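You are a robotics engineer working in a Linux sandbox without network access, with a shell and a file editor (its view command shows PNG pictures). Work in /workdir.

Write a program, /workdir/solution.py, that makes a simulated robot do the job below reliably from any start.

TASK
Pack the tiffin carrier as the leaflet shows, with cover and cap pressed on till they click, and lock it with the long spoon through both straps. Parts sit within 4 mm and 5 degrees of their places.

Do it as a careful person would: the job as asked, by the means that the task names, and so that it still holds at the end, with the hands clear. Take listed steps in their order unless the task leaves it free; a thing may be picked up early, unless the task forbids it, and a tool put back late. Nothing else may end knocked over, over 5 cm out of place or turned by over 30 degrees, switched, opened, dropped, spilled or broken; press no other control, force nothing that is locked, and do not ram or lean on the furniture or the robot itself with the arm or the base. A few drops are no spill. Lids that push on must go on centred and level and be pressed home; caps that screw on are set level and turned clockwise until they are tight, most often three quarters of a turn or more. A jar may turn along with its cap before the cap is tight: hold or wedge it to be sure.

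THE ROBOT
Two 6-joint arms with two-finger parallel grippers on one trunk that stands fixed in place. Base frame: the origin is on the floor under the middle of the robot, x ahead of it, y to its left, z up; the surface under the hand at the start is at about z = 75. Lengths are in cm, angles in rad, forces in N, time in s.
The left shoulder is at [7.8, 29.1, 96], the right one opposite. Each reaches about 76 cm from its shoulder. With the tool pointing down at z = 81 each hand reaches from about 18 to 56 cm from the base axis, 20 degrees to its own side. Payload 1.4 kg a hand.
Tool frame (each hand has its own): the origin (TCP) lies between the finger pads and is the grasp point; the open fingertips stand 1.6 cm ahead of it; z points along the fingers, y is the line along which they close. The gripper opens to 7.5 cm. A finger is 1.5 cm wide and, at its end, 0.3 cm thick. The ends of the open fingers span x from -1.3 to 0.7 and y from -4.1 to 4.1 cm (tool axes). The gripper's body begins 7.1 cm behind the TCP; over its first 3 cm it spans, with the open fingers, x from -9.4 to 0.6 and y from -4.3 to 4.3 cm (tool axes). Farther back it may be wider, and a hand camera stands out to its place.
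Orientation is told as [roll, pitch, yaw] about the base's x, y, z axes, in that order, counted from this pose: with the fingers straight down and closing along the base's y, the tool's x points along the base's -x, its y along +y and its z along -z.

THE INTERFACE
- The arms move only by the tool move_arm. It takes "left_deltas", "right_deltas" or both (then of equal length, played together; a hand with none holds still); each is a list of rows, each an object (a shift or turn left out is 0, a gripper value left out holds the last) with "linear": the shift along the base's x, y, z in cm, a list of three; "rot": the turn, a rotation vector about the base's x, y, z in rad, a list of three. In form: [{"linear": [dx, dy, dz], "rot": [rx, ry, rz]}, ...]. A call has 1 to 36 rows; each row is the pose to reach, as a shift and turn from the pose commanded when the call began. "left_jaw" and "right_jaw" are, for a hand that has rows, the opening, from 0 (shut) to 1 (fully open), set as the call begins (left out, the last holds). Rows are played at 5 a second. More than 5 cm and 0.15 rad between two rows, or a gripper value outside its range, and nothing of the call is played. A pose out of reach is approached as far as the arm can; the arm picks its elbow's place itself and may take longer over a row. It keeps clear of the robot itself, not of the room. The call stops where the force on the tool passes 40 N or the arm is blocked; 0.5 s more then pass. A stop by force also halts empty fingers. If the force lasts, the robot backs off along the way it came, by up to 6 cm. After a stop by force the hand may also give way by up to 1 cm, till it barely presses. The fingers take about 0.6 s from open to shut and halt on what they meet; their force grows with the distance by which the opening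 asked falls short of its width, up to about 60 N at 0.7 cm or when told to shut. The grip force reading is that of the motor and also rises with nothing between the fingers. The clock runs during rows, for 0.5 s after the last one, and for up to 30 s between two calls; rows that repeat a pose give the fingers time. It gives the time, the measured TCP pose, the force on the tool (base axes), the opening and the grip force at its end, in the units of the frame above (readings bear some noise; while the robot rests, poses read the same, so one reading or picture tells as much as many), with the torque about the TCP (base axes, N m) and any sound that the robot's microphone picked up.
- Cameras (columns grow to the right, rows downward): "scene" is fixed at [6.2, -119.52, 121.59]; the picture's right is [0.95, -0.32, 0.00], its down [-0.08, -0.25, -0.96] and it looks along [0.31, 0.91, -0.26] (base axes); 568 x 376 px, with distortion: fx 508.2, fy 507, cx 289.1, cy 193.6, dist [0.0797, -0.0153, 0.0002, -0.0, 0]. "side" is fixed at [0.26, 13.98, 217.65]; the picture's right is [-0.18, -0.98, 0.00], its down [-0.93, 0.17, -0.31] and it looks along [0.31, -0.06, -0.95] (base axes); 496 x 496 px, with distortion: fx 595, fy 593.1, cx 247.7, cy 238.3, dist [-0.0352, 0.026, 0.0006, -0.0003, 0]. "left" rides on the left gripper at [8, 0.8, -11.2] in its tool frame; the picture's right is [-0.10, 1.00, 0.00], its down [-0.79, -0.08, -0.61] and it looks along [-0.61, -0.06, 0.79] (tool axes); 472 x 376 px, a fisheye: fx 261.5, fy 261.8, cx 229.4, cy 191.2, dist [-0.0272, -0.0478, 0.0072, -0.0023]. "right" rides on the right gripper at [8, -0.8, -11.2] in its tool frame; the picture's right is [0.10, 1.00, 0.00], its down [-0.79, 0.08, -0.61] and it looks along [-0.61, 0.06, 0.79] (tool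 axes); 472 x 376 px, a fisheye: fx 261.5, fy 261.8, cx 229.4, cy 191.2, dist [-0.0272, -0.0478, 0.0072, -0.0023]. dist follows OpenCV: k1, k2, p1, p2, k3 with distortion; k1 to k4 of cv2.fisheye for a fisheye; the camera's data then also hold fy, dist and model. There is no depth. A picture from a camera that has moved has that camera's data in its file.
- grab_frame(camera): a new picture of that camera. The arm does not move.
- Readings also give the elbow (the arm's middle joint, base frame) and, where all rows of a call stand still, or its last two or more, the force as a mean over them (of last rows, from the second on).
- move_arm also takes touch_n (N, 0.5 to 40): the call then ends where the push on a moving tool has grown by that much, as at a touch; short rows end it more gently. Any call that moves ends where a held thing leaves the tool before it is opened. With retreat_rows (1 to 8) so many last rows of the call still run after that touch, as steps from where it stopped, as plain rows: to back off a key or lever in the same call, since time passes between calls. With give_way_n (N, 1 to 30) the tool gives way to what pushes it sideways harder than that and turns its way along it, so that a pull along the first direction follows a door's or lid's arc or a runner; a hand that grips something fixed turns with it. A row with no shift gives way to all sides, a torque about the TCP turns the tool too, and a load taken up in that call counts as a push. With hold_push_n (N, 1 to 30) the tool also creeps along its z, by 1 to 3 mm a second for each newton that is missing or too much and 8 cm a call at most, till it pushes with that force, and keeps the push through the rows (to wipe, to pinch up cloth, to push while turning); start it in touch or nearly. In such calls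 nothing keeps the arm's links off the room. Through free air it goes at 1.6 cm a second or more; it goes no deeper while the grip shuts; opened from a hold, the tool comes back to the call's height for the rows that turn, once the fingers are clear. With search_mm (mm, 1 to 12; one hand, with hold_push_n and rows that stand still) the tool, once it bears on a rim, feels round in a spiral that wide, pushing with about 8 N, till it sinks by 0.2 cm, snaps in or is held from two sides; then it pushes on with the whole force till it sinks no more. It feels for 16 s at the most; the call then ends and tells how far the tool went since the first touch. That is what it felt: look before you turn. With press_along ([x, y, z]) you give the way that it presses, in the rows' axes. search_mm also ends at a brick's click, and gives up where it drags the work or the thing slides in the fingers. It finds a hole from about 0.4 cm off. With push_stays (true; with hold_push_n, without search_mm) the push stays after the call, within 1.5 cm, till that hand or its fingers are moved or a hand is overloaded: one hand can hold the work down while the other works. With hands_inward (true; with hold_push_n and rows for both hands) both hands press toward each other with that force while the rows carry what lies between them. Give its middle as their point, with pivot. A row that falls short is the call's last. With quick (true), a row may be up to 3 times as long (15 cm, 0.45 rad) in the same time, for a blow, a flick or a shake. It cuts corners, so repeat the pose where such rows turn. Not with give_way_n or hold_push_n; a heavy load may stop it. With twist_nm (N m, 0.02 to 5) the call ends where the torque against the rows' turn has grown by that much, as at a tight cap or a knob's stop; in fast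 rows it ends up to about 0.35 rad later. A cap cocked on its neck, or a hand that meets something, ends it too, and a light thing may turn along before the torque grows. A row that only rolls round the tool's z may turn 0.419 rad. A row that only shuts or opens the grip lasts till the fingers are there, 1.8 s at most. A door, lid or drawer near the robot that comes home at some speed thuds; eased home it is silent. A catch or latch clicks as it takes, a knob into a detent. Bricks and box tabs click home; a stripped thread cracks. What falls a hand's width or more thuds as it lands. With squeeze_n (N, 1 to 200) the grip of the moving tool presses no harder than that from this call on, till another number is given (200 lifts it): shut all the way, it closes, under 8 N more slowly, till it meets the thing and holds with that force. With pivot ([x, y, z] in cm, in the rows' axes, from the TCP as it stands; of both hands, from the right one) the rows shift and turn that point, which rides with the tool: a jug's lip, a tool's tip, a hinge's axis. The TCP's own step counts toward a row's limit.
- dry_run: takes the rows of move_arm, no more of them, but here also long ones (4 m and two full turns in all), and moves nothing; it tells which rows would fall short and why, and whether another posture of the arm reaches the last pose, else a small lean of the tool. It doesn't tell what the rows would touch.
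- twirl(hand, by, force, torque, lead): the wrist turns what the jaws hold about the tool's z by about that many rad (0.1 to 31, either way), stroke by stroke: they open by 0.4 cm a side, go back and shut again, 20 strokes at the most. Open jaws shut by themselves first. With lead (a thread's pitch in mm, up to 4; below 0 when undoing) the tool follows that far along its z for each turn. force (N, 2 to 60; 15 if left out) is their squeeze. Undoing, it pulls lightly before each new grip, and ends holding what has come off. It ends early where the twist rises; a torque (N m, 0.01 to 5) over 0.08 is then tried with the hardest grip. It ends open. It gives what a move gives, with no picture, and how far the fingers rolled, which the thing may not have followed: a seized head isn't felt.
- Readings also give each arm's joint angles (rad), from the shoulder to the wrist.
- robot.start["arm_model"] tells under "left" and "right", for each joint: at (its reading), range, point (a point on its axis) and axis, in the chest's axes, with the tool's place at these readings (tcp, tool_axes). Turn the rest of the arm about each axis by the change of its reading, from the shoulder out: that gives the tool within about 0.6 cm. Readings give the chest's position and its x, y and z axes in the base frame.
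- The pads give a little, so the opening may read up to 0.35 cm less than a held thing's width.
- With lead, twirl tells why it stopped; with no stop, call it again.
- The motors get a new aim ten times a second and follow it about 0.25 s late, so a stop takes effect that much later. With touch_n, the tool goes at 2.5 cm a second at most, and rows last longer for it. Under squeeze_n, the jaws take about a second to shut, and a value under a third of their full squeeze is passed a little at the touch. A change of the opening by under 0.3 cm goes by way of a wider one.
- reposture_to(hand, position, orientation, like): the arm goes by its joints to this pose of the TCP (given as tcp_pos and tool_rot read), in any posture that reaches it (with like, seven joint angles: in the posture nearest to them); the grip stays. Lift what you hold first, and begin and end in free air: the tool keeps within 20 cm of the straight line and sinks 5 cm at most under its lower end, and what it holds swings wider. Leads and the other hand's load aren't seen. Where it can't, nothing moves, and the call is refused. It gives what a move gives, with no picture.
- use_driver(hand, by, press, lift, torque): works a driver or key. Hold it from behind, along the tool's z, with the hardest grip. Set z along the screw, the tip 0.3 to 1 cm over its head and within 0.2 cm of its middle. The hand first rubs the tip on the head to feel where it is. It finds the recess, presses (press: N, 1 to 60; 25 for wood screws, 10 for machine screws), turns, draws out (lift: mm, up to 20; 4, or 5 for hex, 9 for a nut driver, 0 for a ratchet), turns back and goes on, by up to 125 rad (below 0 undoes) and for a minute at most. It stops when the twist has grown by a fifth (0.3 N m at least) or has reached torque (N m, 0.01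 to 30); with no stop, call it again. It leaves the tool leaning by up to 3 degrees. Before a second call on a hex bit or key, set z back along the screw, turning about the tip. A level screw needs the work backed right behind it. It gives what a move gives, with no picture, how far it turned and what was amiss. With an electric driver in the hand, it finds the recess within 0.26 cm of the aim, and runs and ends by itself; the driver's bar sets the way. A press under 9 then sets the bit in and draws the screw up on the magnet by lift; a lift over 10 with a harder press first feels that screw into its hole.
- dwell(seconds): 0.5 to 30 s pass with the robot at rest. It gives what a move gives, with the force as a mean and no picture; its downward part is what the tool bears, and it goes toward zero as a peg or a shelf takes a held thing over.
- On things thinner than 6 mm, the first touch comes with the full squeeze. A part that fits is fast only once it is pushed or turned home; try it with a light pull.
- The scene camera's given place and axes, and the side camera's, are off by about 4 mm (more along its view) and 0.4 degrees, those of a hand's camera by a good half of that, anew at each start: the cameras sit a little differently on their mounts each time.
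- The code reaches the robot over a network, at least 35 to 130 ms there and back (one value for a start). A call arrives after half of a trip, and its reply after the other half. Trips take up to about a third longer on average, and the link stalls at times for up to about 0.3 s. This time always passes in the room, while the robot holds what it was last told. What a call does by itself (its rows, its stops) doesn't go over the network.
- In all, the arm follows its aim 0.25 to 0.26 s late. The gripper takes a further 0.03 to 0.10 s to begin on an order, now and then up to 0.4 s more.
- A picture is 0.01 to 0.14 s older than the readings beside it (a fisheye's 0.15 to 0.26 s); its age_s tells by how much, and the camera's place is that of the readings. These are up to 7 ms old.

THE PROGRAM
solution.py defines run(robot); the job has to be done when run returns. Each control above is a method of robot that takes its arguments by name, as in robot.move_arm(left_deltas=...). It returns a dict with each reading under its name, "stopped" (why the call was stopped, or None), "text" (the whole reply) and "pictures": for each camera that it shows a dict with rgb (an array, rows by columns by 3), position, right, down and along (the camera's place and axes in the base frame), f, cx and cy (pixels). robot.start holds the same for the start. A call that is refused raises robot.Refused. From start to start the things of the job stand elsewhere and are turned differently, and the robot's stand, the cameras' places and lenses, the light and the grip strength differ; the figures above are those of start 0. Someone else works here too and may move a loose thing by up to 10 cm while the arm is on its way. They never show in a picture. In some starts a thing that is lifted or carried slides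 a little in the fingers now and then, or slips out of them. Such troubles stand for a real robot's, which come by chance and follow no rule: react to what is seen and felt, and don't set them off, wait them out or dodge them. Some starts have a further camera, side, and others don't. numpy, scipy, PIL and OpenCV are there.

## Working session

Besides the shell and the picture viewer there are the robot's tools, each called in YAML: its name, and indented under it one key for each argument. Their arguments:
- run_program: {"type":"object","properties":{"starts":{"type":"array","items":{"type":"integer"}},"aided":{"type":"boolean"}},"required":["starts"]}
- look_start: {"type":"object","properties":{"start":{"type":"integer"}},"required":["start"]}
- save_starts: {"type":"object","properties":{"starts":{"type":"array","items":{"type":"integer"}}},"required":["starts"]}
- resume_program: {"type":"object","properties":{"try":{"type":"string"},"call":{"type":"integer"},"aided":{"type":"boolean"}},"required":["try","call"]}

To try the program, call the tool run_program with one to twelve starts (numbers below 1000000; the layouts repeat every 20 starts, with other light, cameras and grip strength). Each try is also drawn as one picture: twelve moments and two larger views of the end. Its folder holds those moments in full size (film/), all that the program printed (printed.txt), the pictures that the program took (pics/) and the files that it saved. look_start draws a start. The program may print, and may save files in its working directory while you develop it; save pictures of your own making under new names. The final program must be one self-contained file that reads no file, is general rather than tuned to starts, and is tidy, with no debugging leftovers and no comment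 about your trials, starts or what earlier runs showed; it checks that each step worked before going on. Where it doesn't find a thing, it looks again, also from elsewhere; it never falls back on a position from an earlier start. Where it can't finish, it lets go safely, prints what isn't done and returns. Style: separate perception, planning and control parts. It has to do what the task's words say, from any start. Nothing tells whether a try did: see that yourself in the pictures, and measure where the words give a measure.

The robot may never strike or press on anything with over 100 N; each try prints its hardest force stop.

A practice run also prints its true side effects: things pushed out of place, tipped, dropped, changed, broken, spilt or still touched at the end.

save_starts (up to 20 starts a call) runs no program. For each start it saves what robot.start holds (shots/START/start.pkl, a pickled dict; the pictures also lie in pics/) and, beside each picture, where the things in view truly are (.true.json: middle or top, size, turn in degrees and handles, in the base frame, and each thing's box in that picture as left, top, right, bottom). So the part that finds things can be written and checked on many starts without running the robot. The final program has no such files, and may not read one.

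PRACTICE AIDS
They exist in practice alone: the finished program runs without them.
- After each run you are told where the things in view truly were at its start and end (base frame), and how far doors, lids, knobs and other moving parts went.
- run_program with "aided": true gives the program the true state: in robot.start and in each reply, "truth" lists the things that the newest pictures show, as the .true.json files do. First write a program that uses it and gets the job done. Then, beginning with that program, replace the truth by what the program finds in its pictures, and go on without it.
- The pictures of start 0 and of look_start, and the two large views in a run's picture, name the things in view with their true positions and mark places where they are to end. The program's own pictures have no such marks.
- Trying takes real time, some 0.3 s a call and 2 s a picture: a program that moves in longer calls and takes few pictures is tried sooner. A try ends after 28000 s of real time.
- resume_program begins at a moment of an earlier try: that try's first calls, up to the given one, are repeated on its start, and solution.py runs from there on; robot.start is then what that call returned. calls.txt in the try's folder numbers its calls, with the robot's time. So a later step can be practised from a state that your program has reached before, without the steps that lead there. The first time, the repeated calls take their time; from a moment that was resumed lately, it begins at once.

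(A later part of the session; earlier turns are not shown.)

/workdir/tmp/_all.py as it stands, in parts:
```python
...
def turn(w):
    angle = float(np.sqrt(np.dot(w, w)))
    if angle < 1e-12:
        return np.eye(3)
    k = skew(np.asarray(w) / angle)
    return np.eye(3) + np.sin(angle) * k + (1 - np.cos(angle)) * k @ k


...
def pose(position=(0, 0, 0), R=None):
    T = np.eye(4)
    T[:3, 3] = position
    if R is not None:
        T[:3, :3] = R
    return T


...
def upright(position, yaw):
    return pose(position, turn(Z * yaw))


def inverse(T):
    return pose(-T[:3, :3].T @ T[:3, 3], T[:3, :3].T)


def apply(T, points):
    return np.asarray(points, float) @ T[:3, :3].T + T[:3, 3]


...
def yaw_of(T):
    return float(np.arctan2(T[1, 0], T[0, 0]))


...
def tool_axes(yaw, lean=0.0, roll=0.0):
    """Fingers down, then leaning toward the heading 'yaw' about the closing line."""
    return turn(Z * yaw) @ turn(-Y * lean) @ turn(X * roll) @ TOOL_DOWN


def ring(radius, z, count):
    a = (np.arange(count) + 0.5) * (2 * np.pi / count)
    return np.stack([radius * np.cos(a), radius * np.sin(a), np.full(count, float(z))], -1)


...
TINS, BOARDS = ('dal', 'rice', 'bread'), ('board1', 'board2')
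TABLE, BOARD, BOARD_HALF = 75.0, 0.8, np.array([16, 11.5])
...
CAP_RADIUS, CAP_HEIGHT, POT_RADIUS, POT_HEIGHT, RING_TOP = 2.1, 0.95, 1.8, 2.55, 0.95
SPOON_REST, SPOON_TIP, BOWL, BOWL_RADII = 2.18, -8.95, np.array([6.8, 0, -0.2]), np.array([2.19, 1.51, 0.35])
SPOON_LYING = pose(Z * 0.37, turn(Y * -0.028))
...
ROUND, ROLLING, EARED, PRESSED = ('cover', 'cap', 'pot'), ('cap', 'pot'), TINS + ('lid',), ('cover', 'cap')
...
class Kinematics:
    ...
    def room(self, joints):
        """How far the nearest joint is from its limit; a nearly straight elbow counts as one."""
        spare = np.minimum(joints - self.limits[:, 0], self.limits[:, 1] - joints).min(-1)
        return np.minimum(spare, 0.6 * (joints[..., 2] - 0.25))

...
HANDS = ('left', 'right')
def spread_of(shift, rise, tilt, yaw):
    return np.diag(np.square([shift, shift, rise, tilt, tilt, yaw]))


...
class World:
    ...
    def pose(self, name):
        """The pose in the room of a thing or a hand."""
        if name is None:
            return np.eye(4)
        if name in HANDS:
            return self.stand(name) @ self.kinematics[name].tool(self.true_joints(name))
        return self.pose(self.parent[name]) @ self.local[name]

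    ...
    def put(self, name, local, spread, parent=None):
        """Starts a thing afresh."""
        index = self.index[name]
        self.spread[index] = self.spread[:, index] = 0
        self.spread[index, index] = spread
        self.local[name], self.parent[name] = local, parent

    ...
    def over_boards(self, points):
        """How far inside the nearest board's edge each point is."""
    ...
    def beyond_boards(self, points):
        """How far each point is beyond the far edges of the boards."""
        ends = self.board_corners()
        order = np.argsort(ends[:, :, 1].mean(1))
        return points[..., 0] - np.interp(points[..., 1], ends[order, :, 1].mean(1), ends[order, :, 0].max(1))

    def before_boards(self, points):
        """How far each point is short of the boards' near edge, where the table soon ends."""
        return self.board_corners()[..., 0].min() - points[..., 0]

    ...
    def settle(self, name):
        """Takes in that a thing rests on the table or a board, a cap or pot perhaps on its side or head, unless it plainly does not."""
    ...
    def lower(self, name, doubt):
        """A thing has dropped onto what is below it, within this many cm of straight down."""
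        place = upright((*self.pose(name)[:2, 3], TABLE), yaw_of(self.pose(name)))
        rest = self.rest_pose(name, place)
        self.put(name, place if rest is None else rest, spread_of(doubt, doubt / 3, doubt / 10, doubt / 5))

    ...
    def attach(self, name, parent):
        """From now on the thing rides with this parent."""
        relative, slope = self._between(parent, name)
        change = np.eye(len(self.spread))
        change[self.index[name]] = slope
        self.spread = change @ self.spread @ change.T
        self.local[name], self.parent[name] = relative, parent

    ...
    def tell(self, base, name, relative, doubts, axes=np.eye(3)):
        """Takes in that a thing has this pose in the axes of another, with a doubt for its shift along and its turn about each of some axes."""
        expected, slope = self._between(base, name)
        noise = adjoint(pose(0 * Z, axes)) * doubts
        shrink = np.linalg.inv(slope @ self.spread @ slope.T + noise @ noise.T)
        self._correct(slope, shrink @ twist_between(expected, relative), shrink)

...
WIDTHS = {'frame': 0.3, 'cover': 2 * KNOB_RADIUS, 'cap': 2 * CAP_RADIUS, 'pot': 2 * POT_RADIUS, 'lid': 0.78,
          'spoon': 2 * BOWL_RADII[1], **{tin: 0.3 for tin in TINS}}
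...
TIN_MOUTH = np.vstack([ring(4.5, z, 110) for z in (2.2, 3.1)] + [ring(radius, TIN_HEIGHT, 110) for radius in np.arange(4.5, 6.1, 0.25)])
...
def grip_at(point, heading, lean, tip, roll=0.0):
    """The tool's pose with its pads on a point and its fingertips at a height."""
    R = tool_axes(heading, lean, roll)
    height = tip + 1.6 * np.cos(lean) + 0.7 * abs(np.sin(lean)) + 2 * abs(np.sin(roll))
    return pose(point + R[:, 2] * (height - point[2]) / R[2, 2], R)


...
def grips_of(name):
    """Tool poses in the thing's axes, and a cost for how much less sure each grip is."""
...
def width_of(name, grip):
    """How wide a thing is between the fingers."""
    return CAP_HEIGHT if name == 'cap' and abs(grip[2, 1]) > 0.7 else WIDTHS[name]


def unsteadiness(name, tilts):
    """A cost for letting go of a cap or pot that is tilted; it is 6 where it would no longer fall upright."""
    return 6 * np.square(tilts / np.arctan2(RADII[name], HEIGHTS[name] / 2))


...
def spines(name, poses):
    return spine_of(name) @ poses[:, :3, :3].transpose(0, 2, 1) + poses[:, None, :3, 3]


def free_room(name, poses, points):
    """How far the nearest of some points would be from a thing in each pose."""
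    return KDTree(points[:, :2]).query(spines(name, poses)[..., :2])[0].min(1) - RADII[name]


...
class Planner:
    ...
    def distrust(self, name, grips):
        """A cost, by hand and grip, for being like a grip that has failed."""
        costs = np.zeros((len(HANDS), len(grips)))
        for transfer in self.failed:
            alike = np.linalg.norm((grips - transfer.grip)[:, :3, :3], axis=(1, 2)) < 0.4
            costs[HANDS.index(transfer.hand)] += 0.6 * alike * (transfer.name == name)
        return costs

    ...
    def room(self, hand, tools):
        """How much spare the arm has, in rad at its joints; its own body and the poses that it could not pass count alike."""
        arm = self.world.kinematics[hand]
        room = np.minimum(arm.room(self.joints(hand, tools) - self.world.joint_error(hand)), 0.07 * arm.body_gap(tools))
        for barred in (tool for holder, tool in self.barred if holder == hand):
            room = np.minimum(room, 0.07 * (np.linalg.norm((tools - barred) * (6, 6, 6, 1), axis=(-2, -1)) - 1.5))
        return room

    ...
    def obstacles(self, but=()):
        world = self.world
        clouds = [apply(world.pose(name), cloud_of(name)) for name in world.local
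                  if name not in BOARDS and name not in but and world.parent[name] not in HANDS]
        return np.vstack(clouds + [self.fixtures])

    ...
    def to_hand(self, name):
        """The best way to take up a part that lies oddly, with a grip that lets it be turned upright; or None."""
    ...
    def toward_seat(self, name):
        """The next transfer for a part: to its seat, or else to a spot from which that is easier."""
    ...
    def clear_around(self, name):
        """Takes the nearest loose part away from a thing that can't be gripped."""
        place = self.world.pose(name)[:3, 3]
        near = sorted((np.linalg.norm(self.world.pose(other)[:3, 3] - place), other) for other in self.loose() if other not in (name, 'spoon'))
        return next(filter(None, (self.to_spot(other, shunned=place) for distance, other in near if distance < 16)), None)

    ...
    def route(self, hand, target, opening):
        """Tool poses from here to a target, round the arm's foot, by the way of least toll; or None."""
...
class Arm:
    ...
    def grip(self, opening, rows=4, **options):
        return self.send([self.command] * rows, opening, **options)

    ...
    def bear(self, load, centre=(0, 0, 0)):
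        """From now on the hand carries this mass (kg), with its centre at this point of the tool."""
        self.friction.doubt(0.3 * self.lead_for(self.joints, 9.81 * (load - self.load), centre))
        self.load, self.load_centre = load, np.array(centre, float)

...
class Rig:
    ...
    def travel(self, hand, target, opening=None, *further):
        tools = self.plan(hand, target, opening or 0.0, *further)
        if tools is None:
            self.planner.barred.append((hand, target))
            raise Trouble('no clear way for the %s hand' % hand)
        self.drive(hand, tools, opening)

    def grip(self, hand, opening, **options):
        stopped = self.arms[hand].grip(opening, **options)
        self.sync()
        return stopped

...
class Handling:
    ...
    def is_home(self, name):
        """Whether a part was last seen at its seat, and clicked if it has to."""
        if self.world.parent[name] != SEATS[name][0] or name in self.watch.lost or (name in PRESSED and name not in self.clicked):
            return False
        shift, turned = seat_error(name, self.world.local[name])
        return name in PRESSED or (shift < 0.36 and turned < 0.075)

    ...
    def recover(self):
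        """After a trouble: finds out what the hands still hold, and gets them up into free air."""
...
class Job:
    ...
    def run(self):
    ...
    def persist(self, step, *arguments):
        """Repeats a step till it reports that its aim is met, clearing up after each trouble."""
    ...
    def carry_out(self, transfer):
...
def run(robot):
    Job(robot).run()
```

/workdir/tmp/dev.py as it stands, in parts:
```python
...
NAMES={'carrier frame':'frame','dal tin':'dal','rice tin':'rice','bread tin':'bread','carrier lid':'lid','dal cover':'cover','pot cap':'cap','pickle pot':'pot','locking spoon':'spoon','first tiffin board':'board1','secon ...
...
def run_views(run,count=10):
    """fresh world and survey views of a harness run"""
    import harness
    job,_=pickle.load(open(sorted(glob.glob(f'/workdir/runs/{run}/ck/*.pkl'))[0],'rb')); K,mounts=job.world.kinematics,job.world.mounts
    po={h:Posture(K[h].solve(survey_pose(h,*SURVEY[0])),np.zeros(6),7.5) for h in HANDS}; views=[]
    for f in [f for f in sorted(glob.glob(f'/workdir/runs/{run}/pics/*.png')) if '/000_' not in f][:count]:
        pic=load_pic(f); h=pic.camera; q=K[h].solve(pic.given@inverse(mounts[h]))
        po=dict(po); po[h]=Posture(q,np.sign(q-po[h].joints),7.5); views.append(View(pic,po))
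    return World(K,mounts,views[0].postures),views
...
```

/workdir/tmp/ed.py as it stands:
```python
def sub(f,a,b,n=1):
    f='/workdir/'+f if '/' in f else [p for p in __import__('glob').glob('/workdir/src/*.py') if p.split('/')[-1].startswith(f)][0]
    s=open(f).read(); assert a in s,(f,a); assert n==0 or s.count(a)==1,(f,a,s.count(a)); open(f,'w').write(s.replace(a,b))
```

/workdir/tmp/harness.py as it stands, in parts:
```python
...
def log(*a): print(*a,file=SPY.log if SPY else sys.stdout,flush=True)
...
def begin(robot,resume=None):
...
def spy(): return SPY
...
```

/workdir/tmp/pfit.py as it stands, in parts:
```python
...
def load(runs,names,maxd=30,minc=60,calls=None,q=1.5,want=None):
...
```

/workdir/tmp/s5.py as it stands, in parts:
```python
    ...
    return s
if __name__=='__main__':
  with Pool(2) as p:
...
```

```bash
cd /workdir; awk '/def rest_pose/{f=1} /def board_corners/{g=1} f' src/f_world.py | head -120; awk '/def to_spot/{f=1} /def to_hand/{f=0} f' src/i_plan.py; grep -n "    def " src/f_world.py | cut -c1-110
```

```text
    def rest_pose(self, name, place):
        """How a thing would rest here; None where it may lean on a board's edge."""
        inside = self.over_boards(apply(place, X[None] * ([[-8], [7]] if name == 'spoon' else 0)))
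        level = upright((*place[:2, 3], TABLE + BOARD * (inside.min() > 1.0)), yaw_of(place))
        if name in BOARDS or (name == 'frame' and inside.min() <= 1.0):
            return upright((*place[:2, 3], TABLE), yaw_of(place))
        if name == 'spoon' and place[2, 3] > TABLE + SPOON_REST - 0.45:
            return upright((*place[:2, 3], TABLE + SPOON_REST), yaw_of(place))
        if inside.min() <= 1.0 and inside.max() >= -RADII[name] - 0.7:
            return None
        return level @ SPOON_LYING if name == 'spoon' else level

    def settle(self, name):
        """Takes in that a thing rests on the table or a board, a cap or pot perhaps on its side or head, unless it plainly does not."""
        place, spread = self.between(None, name)
        rest, quarters = self.rest_pose(name, place), round(2 * tilt_of(place) / np.pi) * (name in ROLLING)
        if rest is None:
            lowest = place[2, 3] + min(0, HEIGHTS.get(name, 0) * place[2, 2]) - RADII[name] * np.sin(tilt_of(place))
            if name != 'spoon' and lowest < TABLE + BOARD + 1:
                floor = TABLE + BOARD * (self.over_boards(place[:3, 3]) > 0)
                self.tell(None, name, shifted(place, Z * (floor - lowest)), (9, 9, 0.25, 9, 9, 9), place[:3, :3].T)
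            return
        askew = quarters * np.pi / 2 - tilt_of(place)
        if quarters:
            tipped = turn(askew * unit(np.cross(Z, place[:3, 2]))) @ place[:3, :3]
            rest = pose(rest[:3, 3] + Z * (RADII[name], HEIGHTS[name])[quarters - 1], tipped)
        up = place[2, :3]
        if -1.5 < place[2, 3] - rest[2, 3] < 0.1 + 3 * np.sqrt(up @ spread[:3, :3] @ up) and abs(askew) < (0.25 if quarters else 0.15):
            self.tell(None, name, rest, (9, 9, 0.03, 0.003, 0.003, 9), place[:3, :3].T)

    def lower(self, name, doubt):
        """A thing has dropped onto what is below it, within this many cm of straight down."""
        place = upright((*self.pose(name)[:2, 3], TABLE), yaw_of(self.pose(name)))
        rest = self.rest_pose(name, place)
        self.put(name, place if rest is None else rest, spread_of(doubt, doubt / 3, doubt / 10, doubt / 5))

    def topmost(self, name):
        """The highest of the parts that stand on a thing, or the thing itself."""
        return max([name] + [self.topmost(child) for child in self.children(name) if child != 'spoon'], key=lambda part: self.pose(part)[2, 3])

    def children(self, name):
        return [child for child, parent in self.parent.items() if parent == name]

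    def held(self):
        return [name for name, parent in self.parent.items() if parent in HANDS]

    def attach(self, name, parent):
        """From now on the thing rides with this parent."""
        relative, slope = self._between(parent, name)
        change = np.eye(len(self.spread))
        change[self.index[name]] = slope
        self.spread = change @ self.spread @ change.T
        self.local[name], self.parent[name] = relative, parent

    def shake(self, name, size):
        """The thing may have slid or rocked by about this many cm, in the fingers or on what it stands on."""
        if self.parent[name] in HANDS:
            lever = adjoint(inverse(self.local[name]))
            spread = lever @ spread_of(size, size, size / 4, size / 4) @ lever.T
        else:
            spread = spread_of(size, size / 3, size / 12, size / 5)
        self.spread[self.index[name], self.index[name]] += spread

    def _correct(self, slope, pull, shrink):
        cross = self.spread @ slope.T
        step = cross @ pull
        self.spread -= cross @ shrink @ cross.T
        self.spread = (self.spread + self.spread.T) / 2
        for hand in HANDS:
            self.errors[hand] += step[self.index[hand]]
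        for name in self.local:
            self.local[name] = twisted(self.local[name], step[self.index[name]])

    def tell(self, base, name, relative, doubts, axes=np.eye(3)):
        """Takes in that a thing has this pose in the axes of another, with a doubt for its shift along and its turn about each of some axes."""
        expected, slope = self._between(base, name)
        noise = adjoint(pose(0 * Z, axes)) * doubts
        shrink = np.linalg.inv(slope @ self.spread @ slope.T + noise @ noise.T)
        self._correct(slope, shrink @ twist_between(expected, relative), shrink)

    def hider(self, hand, but=None):
        """Tells which points, in the camera's axes, lie behind a gripper or a thing."""
        camera = self.camera(hand)
        blockers = [(Shape([], hand_solids(self.postures[h].opening)[:7 if h == hand else None]), self.pose(h)) for h in HANDS]
        blockers += [(SHAPES[name], self.pose(name)) for name in self.local if name != but and name not in BOARDS]

        def hidden(points):
            behind = np.zeros(len(points), bool)
            for shape, place in blockers:
                seen_from = inverse(place) @ camera
                behind |= shape.hides(apply(seen_from, points), seen_from[:3, 3], margin=0.2)
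            return behind
        return hidden

    def fit(self, view, name):
        """Fits a thing where the filter expects it; None if too little of it would be in sight."""
        expected, slope = self._from_camera(view.hand, name)
        margin = -250 if name in BOARDS else -70
        if expected[2, 3] < 0 or not view.picture.holds(view.picture.project(expected[:3, 3]), margin):
            return None
        spread = slope @ self.spread @ slope.T + self.FLOOR
        hidden = self.hider(view.hand, name)
        fit = fit_shape(view.picture, SHAPES[name], expected, spread, hidden)
        if fit is None or fit.count < 20:
            return None
        off = twist_between(expected, fit.relative)
        fit.surprise = float(off @ np.linalg.solve(spread, off))
        fit.likeness = view.picture.likeness(SHAPES[name], fit.relative, hidden)
        return fit

    def accept(self, view, name, fit):
        expected, slope = self._from_camera(view.hand, name)
        spread = slope @ self.spread @ slope.T + self.FLOOR
        pull = np.linalg.solve(spread, twist_between(expected, fit.relative))
        self._correct(slope, pull, np.linalg.solve(np.eye(6) + fit.information @ spread, fit.information))
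    def to_spot(self, name, onward=None, shunned=None):
        """The best way to put a thing down on a free spot from which it is easy to go on; onward is that cost by hand and grip."""
        goals = self.spots(name, 3.0, np.arange(0, 2 * np.pi, np.pi / 2 if name in ROUND else np.pi / 6))
        others = self.obstacles(but=[name])
        if shunned is not None:
            others = np.vstack([others, ring(PLATE_RADIUS + 2, 0, 16) + shunned, shunned])
        crowded = tightness(free_room(name, goals, others), 1.5, 5.0)
        goals, crowded = goals[np.isfinite(crowded)], crowded[np.isfinite(crowded)]
        tools = goals[:, None] @ grips_of(name)[0]
        again = np.array([self.strain(hand, tools) for hand in HANDS]) + grips_of(name)[1] + (0 if onward is None else onward[:, None])
        way = np.linalg.norm(goals[:, :3, 3] - self.world.pose(name)[:3, 3], axis=1)
        return self.to_any(name, goals, again.min((0, 2)) + crowded + 0.02 * way)

    def lies_oddly(self, name):
        """Whether a cap or pot has tumbled, or lies in the carrier beside its seat."""
        world, parent = self.world, self.world.parent[name]
        return name in ROLLING and parent not in HANDS and (tilt_of(world.pose(name)) > 0.2 or (parent and seat_error(name, world.local[name])[0] > 0.8))

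17:    def __init__(self, joints, side, opening, load=0.0):
24:    def __init__(self, picture, postures):
37:    def __init__(self, kinematics, mounts, postures):
50:    def copy(self):
57:    def adopt(self, other):
60:    def assume(self, postures):
72:    def _causes(self, hand, posture):
76:    def joint_error(self, hand, posture=None):
79:    def true_joints(self, hand):
82:    def mount(self, hand):
85:    def stand(self, hand):
90:    def pose(self, name):
98:    def camera(self, hand):
101:    def _slope(self, name):
114:    def _between(self, base, name):
118:    def between(self, base, name):
123:    def _from_camera(self, hand, name):
129:    def put(self, name, local, spread, parent=None):
136:    def revise(self, name, change):
143:    def over_boards(self, points):
152:    def board_corners(self):
155:    def beyond_boards(self, points):
161:    def before_boards(self, points):
165:    def rest_pose(self, name, place):
177:    def settle(self, name):
195:    def lower(self, name, doubt):
201:    def topmost(self, name):
205:    def children(self, name):
208:    def held(self):
211:    def attach(self, name, parent):
219:    def shake(self, name, size):
228:    def _correct(self, slope, pull, shrink):
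238:    def tell(self, base, name, relative, doubts, axes=np.eye(3)):
245:    def hider(self, hand, but=None):
251:        def hidden(points):
259:    def fit(self, view, name):
275:    def accept(self, view, name, fit):
```

```bash
cd /workdir/tmp; cat harness.py; cat flip.py; cat devsol.sh; ls ../runs/041_start60/ck | tr '\n' ' '; grep -n "==" ../runs/041_start60/calls.log | tail -12 | cut -c1-200
```

```text
from dev import *
import dev, traceback
BUDGET=700
class Budget(BaseException): pass
class Spy:
    def __init__(s,robot,base=0):
        s.r=robot; s.n=s.base=base; s.start=robot.start; s.Refused=robot.Refused; s.truth={}; s.log=open('calls.log','a'); s.pics=0; s.things=None
    def __getattr__(s,k):
        f=getattr(s.r,k)
        def g(**kw):
            s.n+=1
            if s.n>s.base+BUDGET: raise Budget()
            r=f(**kw)
            if k=='dry_run':
                if 'short' in r['text']: print(s.n,'dry',list(kw),re.sub(r'(, \d+)+','',r['text'])[:130],file=s.log,flush=True)
                return r
            if r.get('truth'):
                tr=r['truth']; s.things=tr['things'] if isinstance(tr,dict) else tr; s.truth=true_poses(s.things)
            if k=='grab_frame': s.pics+=1
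            else:
                h='left' if 'left_deltas' in kw or kw.get('hand')=='left' else 'right'
                snd=[l for l in r['text'].split('\n') if l.strip() and not re.match(r'(time_s|(left|right)_[a-z_ ]*|chest [a-z]*|truth|\w+ joints allow.*of):',l)]+([r['stopped']] if r.get('stopped') else [])
                print(s.n,k[:4],h[0],len(kw.get(h+'_deltas',[])),{a:b for a,b in kw.items() if 'deltas' not in a and b is not None} or '',r[h+'_tcp_pos'],r[h+'_force'],r[h+'_opening'],np.array(r[h+'_joint angles'])[[0,1,3,4,5,6]] if snd else '',snd or '',file=s.log,flush=True)
            s.last=r
            return r
        return g
    def __reduce__(s): return (dict,())
SPY=None; JOB=None
def log(*a): print(*a,file=SPY.log if SPY else sys.stdout,flush=True)
_fit=World.fit; _obs=Watch.observe
def observe(self,view,names):
    fits={}; tried={}
    def rec(w,v,n):
        f=_fit(w,v,n)
        if f is not None and (n not in fits or agreement(f)>agreement(fits[n])+.08): fits[n]=f; tried[n]=tried.get(n,-1)+1
        return f
    World.fit=rec
    try: q=_obs(self,view,names)
    finally: World.fit=_fit
    W=self.world; s=''
    for n,f in fits.items(): s+=' %s%s %.2f/%d/%.0f'%(n,'*'*tried[n],f.share(),f.count,f.surprise)
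    log(SPY.n,'look',view.hand[0],s)
    os.makedirs('dbg',exist_ok=True)
    pickle.dump((view.hand,view.picture.data,{n:(f.relative,f.scan.edges.points,f.hits) for n,f in fits.items()},{n:W.pose(n) for n in list(W.local)+list(HANDS)},W.camera(view.hand),getattr(SPY,'things',None),view.postures),open('dbg/%03d.pkl'%SPY.n,'wb'))
    return q
Watch.observe=observe
_pi=Picture.__init__
def pinit(self,camera,data): _pi(self,camera,data); self.data=data
Picture.__init__=pinit
def after(cls,meth,fn):
    old=getattr(cls,meth)
    def new(self,*a,**k):
        r=old(self,*a,**k); fn(self,r,*a); return r
    setattr(cls,meth,new)
def before(cls,meth,fn):
    old=getattr(cls,meth)
    def new(self,*a,**k):
        fn(self,*a); return old(self,*a,**k)
    setattr(cls,meth,new)
def state(F,r=None):
    rel,sp=F.world.between(F.base,F.name); k=[1,1,1,100,100,100]
    log('      ',F.name,twist_between(F.seat,rel)*k,'sd',np.sqrt(np.diag(sp))*k,('tip',F.misses(SPOON_TIP*X)) if F.name=='spoon' else '')
after(Fitting,'look',state)
before(Handling,'pick',lambda J,t:log('== pick',t.name,t.hand,'%.1f'%t.cost,'final' if t.final else ('odd',t.spare,width_of(t.name,t.grip),(J.world.pose(t.name)@t.grip)[:3,2]) if t.goal is None else t.goal[:3,3]))
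after(Handling,'pick',lambda J,r,t:(log('   held',twist_between(inverse(t.grip),J.world.local[t.name])),checkpoint(JOB,t=t)))
after(Handling,'seat',lambda J,r,t:log('== seated',t.name,J.world.local[t.name][:3,3],'%.3f'%tilt_of(J.world.local[t.name]),SPY.truth.get(t.name,[np.eye(4)])[0][:3,3]-SPY.truth.get('frame',[np.eye(4)])[0][:3,3]))
after(Handling,'seat',lambda J,r,t:checkpoint(JOB))
before(Handling,'set_down',lambda J,t:log('== down',t.name,t.goal[:3,3],'tilt %.2f cost %.1f'%(tilt_of(t.goal),t.cost)))
after(Handling,'set_down',lambda J,r,t:checkpoint(JOB))
after(Watch,'discover',lambda J,r:checkpoint(JOB))
before(Handling,'recover',lambda J:checkpoint(JOB))
after(Finder,'find',lambda F,r,n,*a:log('== find',n,r,(F.world.pose(n)[:3,3],F.world.pose(n)[:3,2]) if r else '') if len(F.world.local)==11 or not r else None)
after(Watch,'locate',lambda F,r,n:log('== locate',n,r,F.world.pose(n)[:3,3],F.world.pose(n)[:3,2]))
after(Finder,'search',lambda F,r,n,*a:log('   search',n,'%.2f'%r[0],r[1] and (r[1].pose(n)[:3,3],r[1].pose(n)[:3,2])) if len(F.world.local)==11 else None)
after(Handling,'sink',lambda J,r,h,t,*a:log('   sunk',twist_between(t,J.world.pose(h))))
_ti=Trouble.__init__
def tinit(self,*a): _ti(self,*a); log('!! TROUBLE',*a)
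Trouble.__init__=tinit
def checkpoint(job,**extra):
    os.makedirs('ck',exist_ok=True); pickle.dump((job,extra),open('ck/%03d.pkl'%SPY.n,'wb')); log('[ck %d]'%SPY.n)
def begin(robot,resume=None):
    global SPY,JOB
    if resume is None:
        SPY=Spy(robot); JOB=Job(SPY); return JOB,{}
    run,n=resume; SPY=Spy(robot,n)
    job,extra=pickle.load(open('/workdir/runs/%s/ck/%03d.pkl'%(run,n),'rb')); job.rig.robot=SPY
    for a in job.rig.arms.values(): a.robot=SPY
    if not hasattr(job,'hands'):
        job.hands=Handling(job.watch); job.transfer=None; job.planner.__init__(job.world); job.todo=[n for n in ORDER if job.world.parent[n] in (None,)+HANDS]; job.hands.clicked={n for n in PRESSED if n not in job.todo}
    JOB=job; job.planner.__dict__.setdefault('failed',[]); job.watch.__dict__.setdefault('surveys',0)
    return job,extra
def go_on(job):
    job.watch.discover=lambda:None
    if any(a.astray for a in job.rig.arms.values()) or job.watch.lost: job.transfer=None; job.hands.recover()
    if len(job.todo)<len(ORDER) or job.world.parent['dal']: job.place_frame=lambda:True
    job.run()
_gs=lambda self:{k:v for k,v in self.__dict__.items() if k not in ('discover','place_frame')}
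Job.__getstate__=_gs; Watch.__getstate__=_gs
def spy(): return SPY
_lg=Job.let_go
def let_go(self): traceback.print_exc(file=SPY.log); _lg(self)
Job.let_go=let_go
_run=Job.run
def run_(self):
    try: _run(self)
    except Budget: print('BUDGET spent',self.todo)
Job.run=run_
from harness import *
import harness
def flips(job,name,cycles):
    W,P,H=job.world,job.planner,job.hands; real=dev.right_way_round; S=spy()
    def truth():
        t=[t for t in S.things if NAMES.get(t['name'])==name]; return (t[0]['centre'],t[0].get('tilt')) if t else None
    for i in range(cycles):
        pretend=i%2==0; log('==== cycle',i,'pretend' if pretend else 'real'); n0=S.n; state={'flipped':False}
        def step():
            if W.parent[name] not in HANDS:
                tilt=tilt_of(W.pose(name)); log('   truth',truth(),'est %.2f'%tilt)
                if (tilt>2.9 if pretend else tilt<0.2): return True
                if pretend: W.revise(name,overturn(name)); dev.right_way_round=lambda *a:1
                try: job.carry_out(P.to_hand(name))
                except Trouble:
                    if pretend and W.parent[name] not in HANDS: W.revise(name,overturn(name))
                    raise
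                finally: dev.right_way_round=real
            else:
                job.carry_out(P.to_topple(name))
            return False
        job.persist(step); print('cycle',i,'pretend' if pretend else 'real',S.n-n0,'calls',truth())
def main(robot,resume,name='cap',cycles=6):
    job,_=begin(robot,resume)
    try:
        if resume is None: job.watch.discover()
        flips(job,name,cycles)
    except Budget: print('budget')
#!/bin/bash
# devsol.sh  [RUN CALL]
if [ -z "$1" ]; then
cat > /workdir/solution.py <<F
import sys; sys.path.insert(0,'/workdir/tmp')
from harness import *
def run(robot):
    job,_=begin(robot); job.run()
F
else
cat > /workdir/solution.py <<F
import sys; sys.path.insert(0,'/workdir/tmp')
from harness import *
def run(robot):
    job,_=begin(robot,('$1',$2)); go_on(job)
F
fi
021.pkl 038.pkl 047.pkl 060.pkl 068.pkl 081.pkl 114.pkl 126.pkl 156.pkl 170.pkl 200.pkl 216.pkl 285.pkl 298.pkl 328.pkl 339.pkl 360.pkl 375.pkl 395.pkl 411.pkl 457.pkl 185:== pick rice right 1.6 final
239:== seated rice [0.   0.06 4.44] 0.004 [ 0.  -0.1  4.4]
241:== pick bread left 0.0 final
346:== seated bread [-0.06 -0.08  8.43] 0.005 [ 0.  -0.1  8.4]
348:== pick pot left 0.9 final
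401:== seated pot [0.04 0.02 0.34] 0.010 [ 0.  -0.1  8.8]
403:== pick cap left 1.1 final
442:== seated cap [0.05 0.07 1.9 ] 0.011 [ 0.  -0.2 10.7]
444:== pick lid right 0.2 final
486:== seated lid [ 0.07  0.11 12.33] 0.001 [-0.2   0.   12.45]
488:== pick spoon right 0.3 final
562:== seated spoon [-1.48  0.04 13.57] 0.009 [-0.1  -1.5   1.95]
```

```bash
cd /workdir/tmp; export OMP_NUM_THREADS=1 OPENBLAS_NUM_THREADS=1; cat > y6.py <<'E'
from dev import *
import harness
from multiprocessing import Pool
def lying(W,x,y,yaw,flipped):
    xs=np.append(np.arange(-8.9,4.6,0.2),np.arange(5.2,8.5,0.2)); T=upright((x,y,0),yaw)
    under=np.where(xs<4.7,0.125,(-0.2 if flipped else 0.2)+0.35*np.sqrt(np.maximum(1-((xs-6.8)/2.19)**2,0)))
    inside=W.over_boards(apply(T,xs[:,None]*X)); need=TABLE+BOARD*(inside>np.where(xs<4.7,-0.3,-0.6))+under
    best=min(((need-s*xs).max()+s*2.0,s) for s in np.arange(-0.3,0.3,0.004)); s=best[1]
    return upright((x,y,(need-s*xs).max()),yaw)@pose(0*Z,turn(Y*-s))
def ck_before_spoon(run):
    for f in sorted(glob.glob(f'/workdir/runs/{run}/ck/*.pkl'))[::-1]:
        job,_=pickle.load(open(f,'rb'))
        if job.world.parent.get('lid')=='frame' and job.world.parent['spoon'] is None and np.linalg.norm(job.planner.fixtures.mean(0)-job.world.pose('spoon')[:3,3])<2: return f
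def one(run):
    f=ck_before_spoon(run)
    if not f: return []
    job,_=pickle.load(open(f,'rb')); W,P=job.world,job.planner; rng=np.random.default_rng(int(run[-2:])); out=[]
    a,b=W.pose('spoon'),W.pose('frame'); P.failed=[]
    while len(out)<int(sys.argv[1]):
        u=rng.uniform(); c=(1-u)*a[:2,3]+u*(b[:2,3]+(0,-16))+rng.normal(0,4,2); yaw=yaw_of(a)+rng.normal(0,0.7); fl=rng.uniform()<0.5
        T=lying(W,*c,yaw,fl); sp=spines('spoon',T[None])[0]
        if np.linalg.norm(sp[:,:2]-b[:2,3],axis=1).min()<6.5 or KDTree(P.fixtures[:,:2]).query(sp[:,:2])[0].min()<1.2 or W.before_boards(sp).max()>3 or W.beyond_boards(sp).max()>3: continue
        W.put('spoon',T,spread_of(.1,.1,.02,.02)); W.settle('spoon'); t0=time.time(); t=P.toward_seat('spoon')
        kind='none' if t is None else 'final' if t.final else 'odd' if t.goal is None else 'relay'
        out.append((kind,None if t is None else t.cost,time.time()-t0))
        if kind in('none','odd'): print(run[-2:],kind,'' if t is None else '%.1f %s %.1f'%(t.cost,t.grip[:3,3],t.spare),T[:3,3],'yaw %.1f'%yaw,'bowl in %.1f'%W.over_boards(apply(T,BOWL)),'frame %.1f'%np.linalg.norm(sp[:,:2]-b[:2,3],axis=1).min(),'rest %.1f'%KDTree(P.fixtures[:,:2]).query(apply(T,BOWL)[:2])[0],flush=True)
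    return out
if __name__=='__main__':
    with Pool(2) as p: R=sum(p.map(one,['041_start%d'%s for s in range(60,72) if s!=64],1),[])
    import collections; print(collections.Counter(r[0] for r in R),'time %.1f'%np.mean([r[2] for r in R]))
    for k in ('final','relay','odd'): print(k,np.percentile([r[1] for r in R if r[0]==k] or [0],[10,50,90,100]))
E
time python y6.py 14 2>&1 | tail -50
```

```text
61 none  [ 58.44 -26.15  75.92] yaw -1.9 bowl in 2.0 frame 23.9 rest 3.2
60 none  [ 39.85 -14.68  75.95] yaw -0.9 bowl in 9.6 frame 9.8 rest 5.4
61 none  [ 48.32 -16.43  75.92] yaw -2.4 bowl in 3.5 frame 13.4 rest 8.4
61 none  [ 45.63 -20.38  75.94] yaw -1.3 bowl in 9.6 frame 11.9 rest 4.0
60 none  [ 40.54 -15.03  75.95] yaw -1.8 bowl in 8.2 frame 10.3 rest 8.7
61 none  [ 41.41 -17.03  75.92] yaw -2.4 bowl in 1.6 frame 10.5 rest 14.6
60 none  [ 36.38 -10.73  75.95] yaw -0.3 bowl in 5.2 frame 11.1 rest 4.4
61 none  [ 48.59 -17.63  75.93] yaw -1.8 bowl in 6.8 frame 10.8 rest 4.0
60 none  [ 36.4  -22.28  75.95] yaw -2.4 bowl in 1.0 frame 18.5 rest 15.0
61 none  [ 38.94 -25.25  75.95] yaw -0.9 bowl in 7.8 frame 20.7 rest 9.4
61 none  [ 52.59 -31.62  75.95] yaw -0.3 bowl in -0.7 frame 28.2 rest 5.0
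63 none  [ 53.33 -23.29  75.15] yaw -1.5 bowl in -0.8 frame 22.0 rest 7.3
62 none  [ 47.26 -12.85  75.95] yaw -1.8 bowl in 8.5 frame 9.9 rest 8.1
62 none  [ 42.05 -23.01  75.95] yaw -2.2 bowl in 0.2 frame 20.5 rest 15.7
63 none  [ 45.07 -18.15  75.95] yaw -2.4 bowl in 11.0 frame 18.5 rest 5.8
63 none  [41.63 -6.92 75.92] yaw -0.6 bowl in 3.3 frame 8.7 rest 4.5
65 none  [ 54.97 -23.83  75.95] yaw -2.3 bowl in 11.1 frame 26.0 rest 4.1
63 none  [ 43.93 -12.29  75.95] yaw -0.5 bowl in 1.2 frame 13.1 rest 3.0
66 none  [ 38.89 -19.58  75.95] yaw -2.2 bowl in 7.3 frame 13.7 rest 9.1
67 none  [ 53.8  -31.5   75.92] yaw -1.1 bowl in -1.5 frame 14.6 rest 6.0
66 none  [ 33.04 -17.92  75.95] yaw -2.1 bowl in 1.8 frame 9.0 rest 14.0
67 none  [ 47.96 -27.93  75.93] yaw -1.8 bowl in 7.3 frame 10.3 rest 1.8
66 none  [ 50.12 -25.52  75.92] yaw -1.4 bowl in -1.0 frame 21.2 rest 5.3
67 none  [ 50.77 -37.33  75.95] yaw -2.9 bowl in 11.3 frame 26.4 rest 5.6
66 none  [ 30.44 -15.91  75.94] yaw -1.5 bowl in 3.0 frame 7.2 rest 12.7
67 none  [ 52.15 -37.31  75.95] yaw -2.3 bowl in 7.4 frame 23.2 rest 2.8
66 none  [ 33.44 -25.17  75.95] yaw -0.7 bowl in 11.1 frame 18.3 rest 5.0
67 none  [ 47.46 -38.75  75.95] yaw -2.7 bowl in 9.1 frame 25.5 rest 7.5
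68 none  [ 48.53 -28.86  75.94] yaw -2.6 bowl in 4.7 frame 18.2 rest 9.1
67 none  [ 51.1  -33.21  75.95] yaw -3.1 bowl in 6.5 frame 22.1 rest 4.2
68 none  [ 43.72 -33.19  75.95] yaw -1.1 bowl in 11.4 frame 18.8 rest 5.6
69 none  [ 55.11 -21.96  75.67] yaw -2.3 bowl in 1.7 frame 12.4 rest 11.8
68 none  [ 42.56 -30.93  75.95] yaw -2.2 bowl in 3.0 frame 16.1 rest 12.6
69 none  [ 49.01 -27.33  75.94] yaw -1.1 bowl in 7.3 frame 9.6 rest 8.5
68 none  [ 46.63 -36.26  75.95] yaw -1.6 bowl in 10.6 frame 20.1 rest 5.7
69 none  [ 53.07 -26.62  75.94] yaw -0.4 bowl in 3.7 frame 12.3 rest 4.5
68 none  [ 48.81 -27.65  75.93] yaw -0.6 bowl in 4.0 frame 14.8 rest 3.9
70 none  [ 53.14 -36.01  75.95] yaw -1.1 bowl in 7.3 frame 19.4 rest 5.0
70 none  [ 63.83 -47.35  75.92] yaw -1.9 bowl in 1.6 frame 36.9 rest 6.8
69 none  [ 50.22 -25.61  75.93] yaw -1.2 bowl in 6.4 frame 7.4 rest 8.0
70 none  [ 46.52 -27.43  75.91] yaw -1.1 bowl in 4.6 frame 9.6 rest 7.9
71 none  [ 47.6  -23.92  75.92] yaw -1.0 bowl in -1.4 frame 18.5 rest 6.1
70 none  [ 51.02 -33.1   75.95] yaw -1.4 bowl in 10.8 frame 16.0 rest 5.0
71 none  [ 31.22 -14.66  75.92] yaw -2.6 bowl in -2.0 frame 11.2 rest 18.3
71 none  [ 37.56 -13.77  75.95] yaw -2.1 bowl in 7.1 frame 7.7 rest 10.0
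Counter({'final': 106, 'none': 45, 'relay': 3}) time 0.2
final [ 4.49  5.8   8.76 11.55]
relay [5.12 5.15 5.18 5.19]
odd [0. 0. 0. 0.]
real	0m20.186s
user	0m37.277s
sys	0m1.259s
```

```bash
cd /workdir/tmp; export OMP_NUM_THREADS=1 OPENBLAS_NUM_THREADS=1; grep -n "SPOON_LYING\|width_of\|odd_grips\|lies_oddly\|held_amiss\|to_hand" ../src/*.py | cut -c1-190; cat > e.py <<'E'
from ed import sub
sub('h_','''def odd_grips(name, place):
    """The same for a cap or pot in any attitude: across its width, or across the top of a cap that stands on edge."""''','''def stem_grips():
    """The same for the spoon's stem, best near its balance point."""
    choices = np.array(list(itertools.product(np.arange(-7, 3.6, 1.5), (0, np.pi), (-0.3, 0, 0.3, 0.6), (-0.6, -0.35, -0.15, 0.0, 0.15, 0.3))))
    x, _, lean, tip = choices.T
    return np.array([grip_at(X * x, *rest) for x, *rest in choices]), 0.06 * (x - 2) ** 2 + 3 * lean ** 2 + 5 * (tip + 0.6)


def odd_grips(name, place):
    """The same for a cap or pot in any attitude: across its width, or across the top of a cap that stands on edge."""''')
sub('h_','''    return inverse(place) @ np.array([grip for grip, _ in grips]), np.array([cost for _, cost in grips])
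''','''    grips, costs = inverse(place) @ np.array([grip for grip, _ in grips]), np.array([cost for _, cost in grips])
    ups = np.array([tool_axes(0, lean, roll)[2] for lean in np.arange(-0.6, 0.8, 0.15) for roll in (-0.75, 0, 0.75)])
    return grips, costs + unsteadiness(name, np.arccos(np.clip((grips[:, 2, :3] @ ups.T).max(1), -1, 1))) / 2
''')
sub('h_','''    return CAP_HEIGHT if name == 'cap' and abs(grip[2, 1]) > 0.7 else WIDTHS[name]
''','''    if name == 'spoon' and apply(grip, Z)[0] < BOWL[0] - BOWL_RADII[0]:
        return STEM_WIDTH
    return CAP_HEIGHT if name == 'cap' and abs(grip[2, 1]) > 0.7 else WIDTHS[name]
''')
sub('c_',"SPOON_LYING = pose(Z * 0.37, turn(Y * -0.028))","STEM_WIDTH, SPOON_LYING = 0.75, pose(Z * 0.27, turn(Y * -0.017))")
sub('c_',"(-8.1, s * 0.375, z), (4.4, s * 0.375, z)","(-8.1, s * STEM_WIDTH / 2, z), (4.4, s * STEM_WIDTH / 2, z)")
sub('f_','''            self.tell(None, name, rest, (9, 9, 0.03, 0.003, 0.003, 9), place[:3, :3].T)
''','''            doubt = 0.11 if name == 'spoon' and rest[2, 3] < TABLE + BOARD + 0.5 else 0.03
            self.tell(None, name, rest, (9, 9, doubt, doubt / 10, doubt / 10, 9), place[:3, :3].T)
''')
sub('i_','''        grips, costs = odd_grips(name, place)
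        ups = np.array([tool_axes(0, lean, roll)[2] for lean in np.arange(-0.6, 0.8, 0.15) for roll in (-0.75, 0, 0.75)])
        tools, widths = place @ grips, np.array([width_of(name, grip) for grip in grips])
        costs = costs + self.distrust(name, grips) + unsteadiness(name, np.arccos(np.clip((grips[:, 2, :3] @ ups.T).max(1), -1, 1))) / 2
''','''        grips, costs = stem_grips() if name == 'spoon' else odd_grips(name, place)
        tools, widths = place @ grips, np.array([width_of(name, grip) for grip in grips])
        costs = costs + self.distrust(name, grips)
''')
sub('i_','''        if self.world.parent[name] is not None:
            points = np.vstack([points, apply(self.world.pose('bread'), TIN_MOUTH)])''','''        if name in ROLLING and self.world.parent[name] is not None:
            points = np.vstack([points, apply(self.world.pose('bread'), TIN_MOUTH)])''')
sub('i_','''"""The best way to take up a part that lies oddly, with a grip that lets it be turned upright; or None."""''','''"""The best way to take up a part that lies oddly, with a grip that lets it be put down better; or None."""''')
sub('i_','''        grips, costs = grips_of(name)
        return grips, costs + self.distrust(name, grips)
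''','''        grips, costs = grips_of(name)
        if name == 'spoon':
            grips = pose(Z * self.bowl_rise()) @ grips
        return grips, costs + self.distrust(name, grips)

    def bowl_rise(self):
        """How much higher than thought the spoon's bowl must be to lie on the ground under it, as when the spoon is on its back."""
        bowl = apply(self.world.pose('spoon'), BOWL)
        return max(0.0, TABLE + BOARD * (self.world.over_boards(bowl) > -0.5) + BOWL_RADII[2] - bowl[2])
''')
sub('i_','''        """Whether a thing is in a grip that has failed more than once, or the pot in one so low that the fingers would meet its ring."""''',
'''        """Whether a thing is in a grip that has failed more than once, or with which the fingers would meet the carrier."""''')
sub('i_','''        return low or self.distrust(name, grip)[HANDS.index(holder), 0] > 1
''','''        by_stem = width_of(name, grip[0]) == STEM_WIDTH
        return low or by_stem or self.distrust(name, grip)[HANDS.index(holder), 0] > 1
''')
sub('i_','''        if relay and (direct is None or relay.cost + 2 < direct.cost):
            return relay
        return direct or self.clear_around(name)
''','''        best = relay if relay and (direct is None or relay.cost + 2 < direct.cost) else direct
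        if name == 'spoon' and (best is None or self.distrust(name, best.grip[None]).sum() > 1):
            best = self.to_hand(name) or best
        return best or self.clear_around(name)
''')
E
python e.py; time python y6.py 14 2>&1 | tail -30; grep -c "left the tool" ../runs/041_start*/printed.txt
```

```text
../src/c_models.py:43:SPOON_LYING = pose(Z * 0.37, turn(Y * -0.028))
../src/f_world.py:175:        return level @ SPOON_LYING if name == 'spoon' else level
../src/h_grips.py:47:def odd_grips(name, place):
../src/h_grips.py:64:def width_of(name, grip):
../src/i_plan.py:123:    def held_amiss(self, name):
../src/i_plan.py:280:    def lies_oddly(self, name):
../src/i_plan.py:285:    def to_hand(self, name):
../src/i_plan.py:290:        grips, costs = odd_grips(name, place)
../src/i_plan.py:292:        tools, widths = place @ grips, np.array([width_of(name, grip) for grip in grips])
../src/i_plan.py:329:        if self.lies_oddly(name):
../src/i_plan.py:330:            return self.to_hand(name)
../src/i_plan.py:331:        direct = None if self.held_amiss(name) else self.to_seat(name)
../src/o_handling.py:25:        width = width_of(name, inverse(self.world.pose(name)) @ self.world.pose(hand))
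../src/o_handling.py:53:        rig.travel(hand, above(top), width_of(name, grip) + transfer.spare, (hand, np.array([above(top), above(top / 2), above(0)])))
../src/o_handling.py:60:        feeling = name == 'spoon' or (odd and width_of(name, grip) > CAP_HEIGHT)
../src/o_handling.py:98:        if self.planner.held_amiss(name):
61 odd 2.7 [-0.04  0.    1.74] 2.0 [ 52.59 -31.62  75.95] yaw -0.3 bowl in -0.7 frame 28.2 rest 5.0
63 odd 7.5 [-4.  -0.   1.6] 0.9 [ 53.33 -23.29  75.15] yaw -1.5 bowl in -0.8 frame 22.0 rest 7.3
67 odd 4.4 [-0.04  0.    1.74] 2.0 [ 53.8  -31.5   75.92] yaw -1.1 bowl in -1.5 frame 14.6 rest 6.0
66 odd 3.3 [1.46 0.   1.74] 2.0 [ 50.12 -25.52  75.92] yaw -1.4 bowl in -1.0 frame 21.2 rest 5.3
71 odd 3.2 [-1.54  0.    1.74] 2.0 [ 47.6  -23.92  75.92] yaw -1.0 bowl in -1.4 frame 18.5 rest 6.1
71 odd 3.8 [-0.46 -0.    1.74] 2.0 [ 31.22 -14.66  75.92] yaw -2.6 bowl in -2.0 frame 11.2 rest 18.3
Counter({'final': 143, 'odd': 6, 'relay': 5}) time 0.1
final [ 4.49  5.74  8.75 11.69]
relay [ 4.84  4.99  8.6  10.87]
odd [2.94 3.55 5.97 7.49]
../runs/041_start60/printed.txt:0
../runs/041_start61/printed.txt:0
../runs/041_start62/printed.txt:1
../runs/041_start63/printed.txt:1
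../runs/041_start64/printed.txt:0
../runs/041_start65/printed.txt:0
../runs/041_start66/printed.txt:3
../runs/041_start67/printed.txt:1
../runs/041_start68/printed.txt:2
../runs/041_start69/printed.txt:0
../runs/041_start70/printed.txt:0
../runs/041_start71/printed.txt:0
real	0m12.291s
user	0m22.442s
sys	0m0.901s
```

```bash
cd /workdir/tmp; export OMP_NUM_THREADS=1 OPENBLAS_NUM_THREADS=1; cat > e.py <<'E'
from ed import sub
sub('i_','''        best = relay if relay and (direct is None or relay.cost + 2 < direct.cost) else direct
        if name == 'spoon' and (best is None or self.distrust(name, best.grip[None]).sum() > 1):
            best = self.to_hand(name) or best
        return best or self.clear_around(name)
''','''        if relay and (direct is None or relay.cost + 2 < direct.cost):
            return relay
        return direct or (self.to_hand(name) if name == 'spoon' else None) or self.clear_around(name)
''')
E
python e.py; cat > drops.py <<'E'
from harness import *
import harness
def drops(job,cycles,seed):
    W,P,H,R=job.world,job.planner,job.hands,job.rig; S=spy(); rng=np.random.default_rng(seed)
    def truth():
        t=[t for t in S.things if NAMES.get(t['name'])=='spoon']; return (t[0]['centre'],t[0]['yaw'],t[0].get('tilt')) if t else None
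    def take():
        t=P.toward_seat('spoon')
        if W.parent['spoon'] in HANDS and t is not None and t.final: return True
        if W.parent['spoon'] not in HANDS:
            log('   truth',truth(),'est',W.pose('spoon')[:3,3],W.pose('spoon')[:3,0],'bowl in %.1f'%W.over_boards(apply(W.pose('spoon'),BOWL)))
            if force['stem']: t=P.to_hand('spoon') or t
            notes.append('%s %s'%('none' if t is None else 'final' if t.final else 'stem' if t.goal is None else 'relay',truth()))
        else: force['stem']=False
        if t is None: job.watch.lost.add('spoon')
        job.carry_out(t); return False
    force={'stem':False}; notes=[]; job.persist(take); b=min(BOARDS,key=lambda n:W.pose(n)[1,3])
    for i in range(cycles):
        hand=W.parent['spoon']; n0=S.n; log('==== cycle',i); notes.clear(); P.failed=[]
        for _ in range(400):
            c=W.pose(b)[:3,3]+rng.uniform(-1,1,3)*(12,19,0); yaw=yaw_of(W.pose('spoon'))+rng.normal(0,.5); h=rng.choice([2.5,6,9]); roll=rng.choice([-.8,.8])*(h>3)
            T=upright((c[0],c[1],TABLE+h),yaw); sp=spines('spoon',T[None])[0]
            if abs(W.over_boards(apply(T,BOWL))+.7)>1.2 or W.before_boards(sp).max()>(1.5 if h<3 else -2) or W.beyond_boards(sp).max()>1 or free_room('spoon',T[None],P.obstacles(but=['spoon']))[0]<2: continue
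            tool=T@pose(0*Z,turn(X*roll))@inverse(W.local['spoon'])
            if P.room(hand,tool)>0.15 and P.route(hand,tool,3.0) is not None: break
        try:
            R.travel(hand,tool); W.attach('spoon',None); R.arms[hand].bear(0.0); R.grip(hand,7); W.lower('spoon',3.0); job.watch.lost.add('spoon'); H.recover()
        except Trouble as e: print('setup',e); H.recover()
        force['stem']=i%2==0; job.persist(take); print('cycle',i,'h',h,S.n-n0,'calls',notes)
    job.persist(job.pack,'spoon'); print('home',H.is_home('spoon'),truth())
def main(robot,resume,cycles=8,seed=0):
    job,_=begin(robot,resume)
    try: drops(job,cycles,seed)
    except Budget: print('budget')
    except Trouble as e: print('FAILED',e)
E
python - <<'E'
from y6 import *
for s in (60,61,69,70,71): print(ck_before_spoon('041_start%d'%s))
E
cat > ../solution.py <<'E'
import sys; sys.path.insert(0,'/workdir/tmp')
import drops
def run(robot):
    drops.main(robot,('041_start60',375))
E
grep -n "ck \|seated lid" ../runs/041_start60/calls.log | tail -6
```

```text
/workdir/runs/041_start60/ck/395.pkl
/workdir/runs/041_start61/ck/390.pkl
/workdir/runs/041_start69/ck/398.pkl
/workdir/runs/041_start70/ck/450.pkl
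/workdir/runs/041_start71/ck/316.pkl
460:[ck 375]
486:== seated lid [ 0.07  0.11 12.33] 0.001 [-0.2   0.   12.45]
487:[ck 395]
488:== pick spoon right 0.3 final
506:[ck 411]
563:[ck 457]
```

```bash
cd /workdir; sed -i "s/375/395/" solution.py; cat solution.py
```

```text
import sys; sys.path.insert(0,'/workdir/tmp')
import drops
def run(robot):
    drops.main(robot,('041_start60',395))
```

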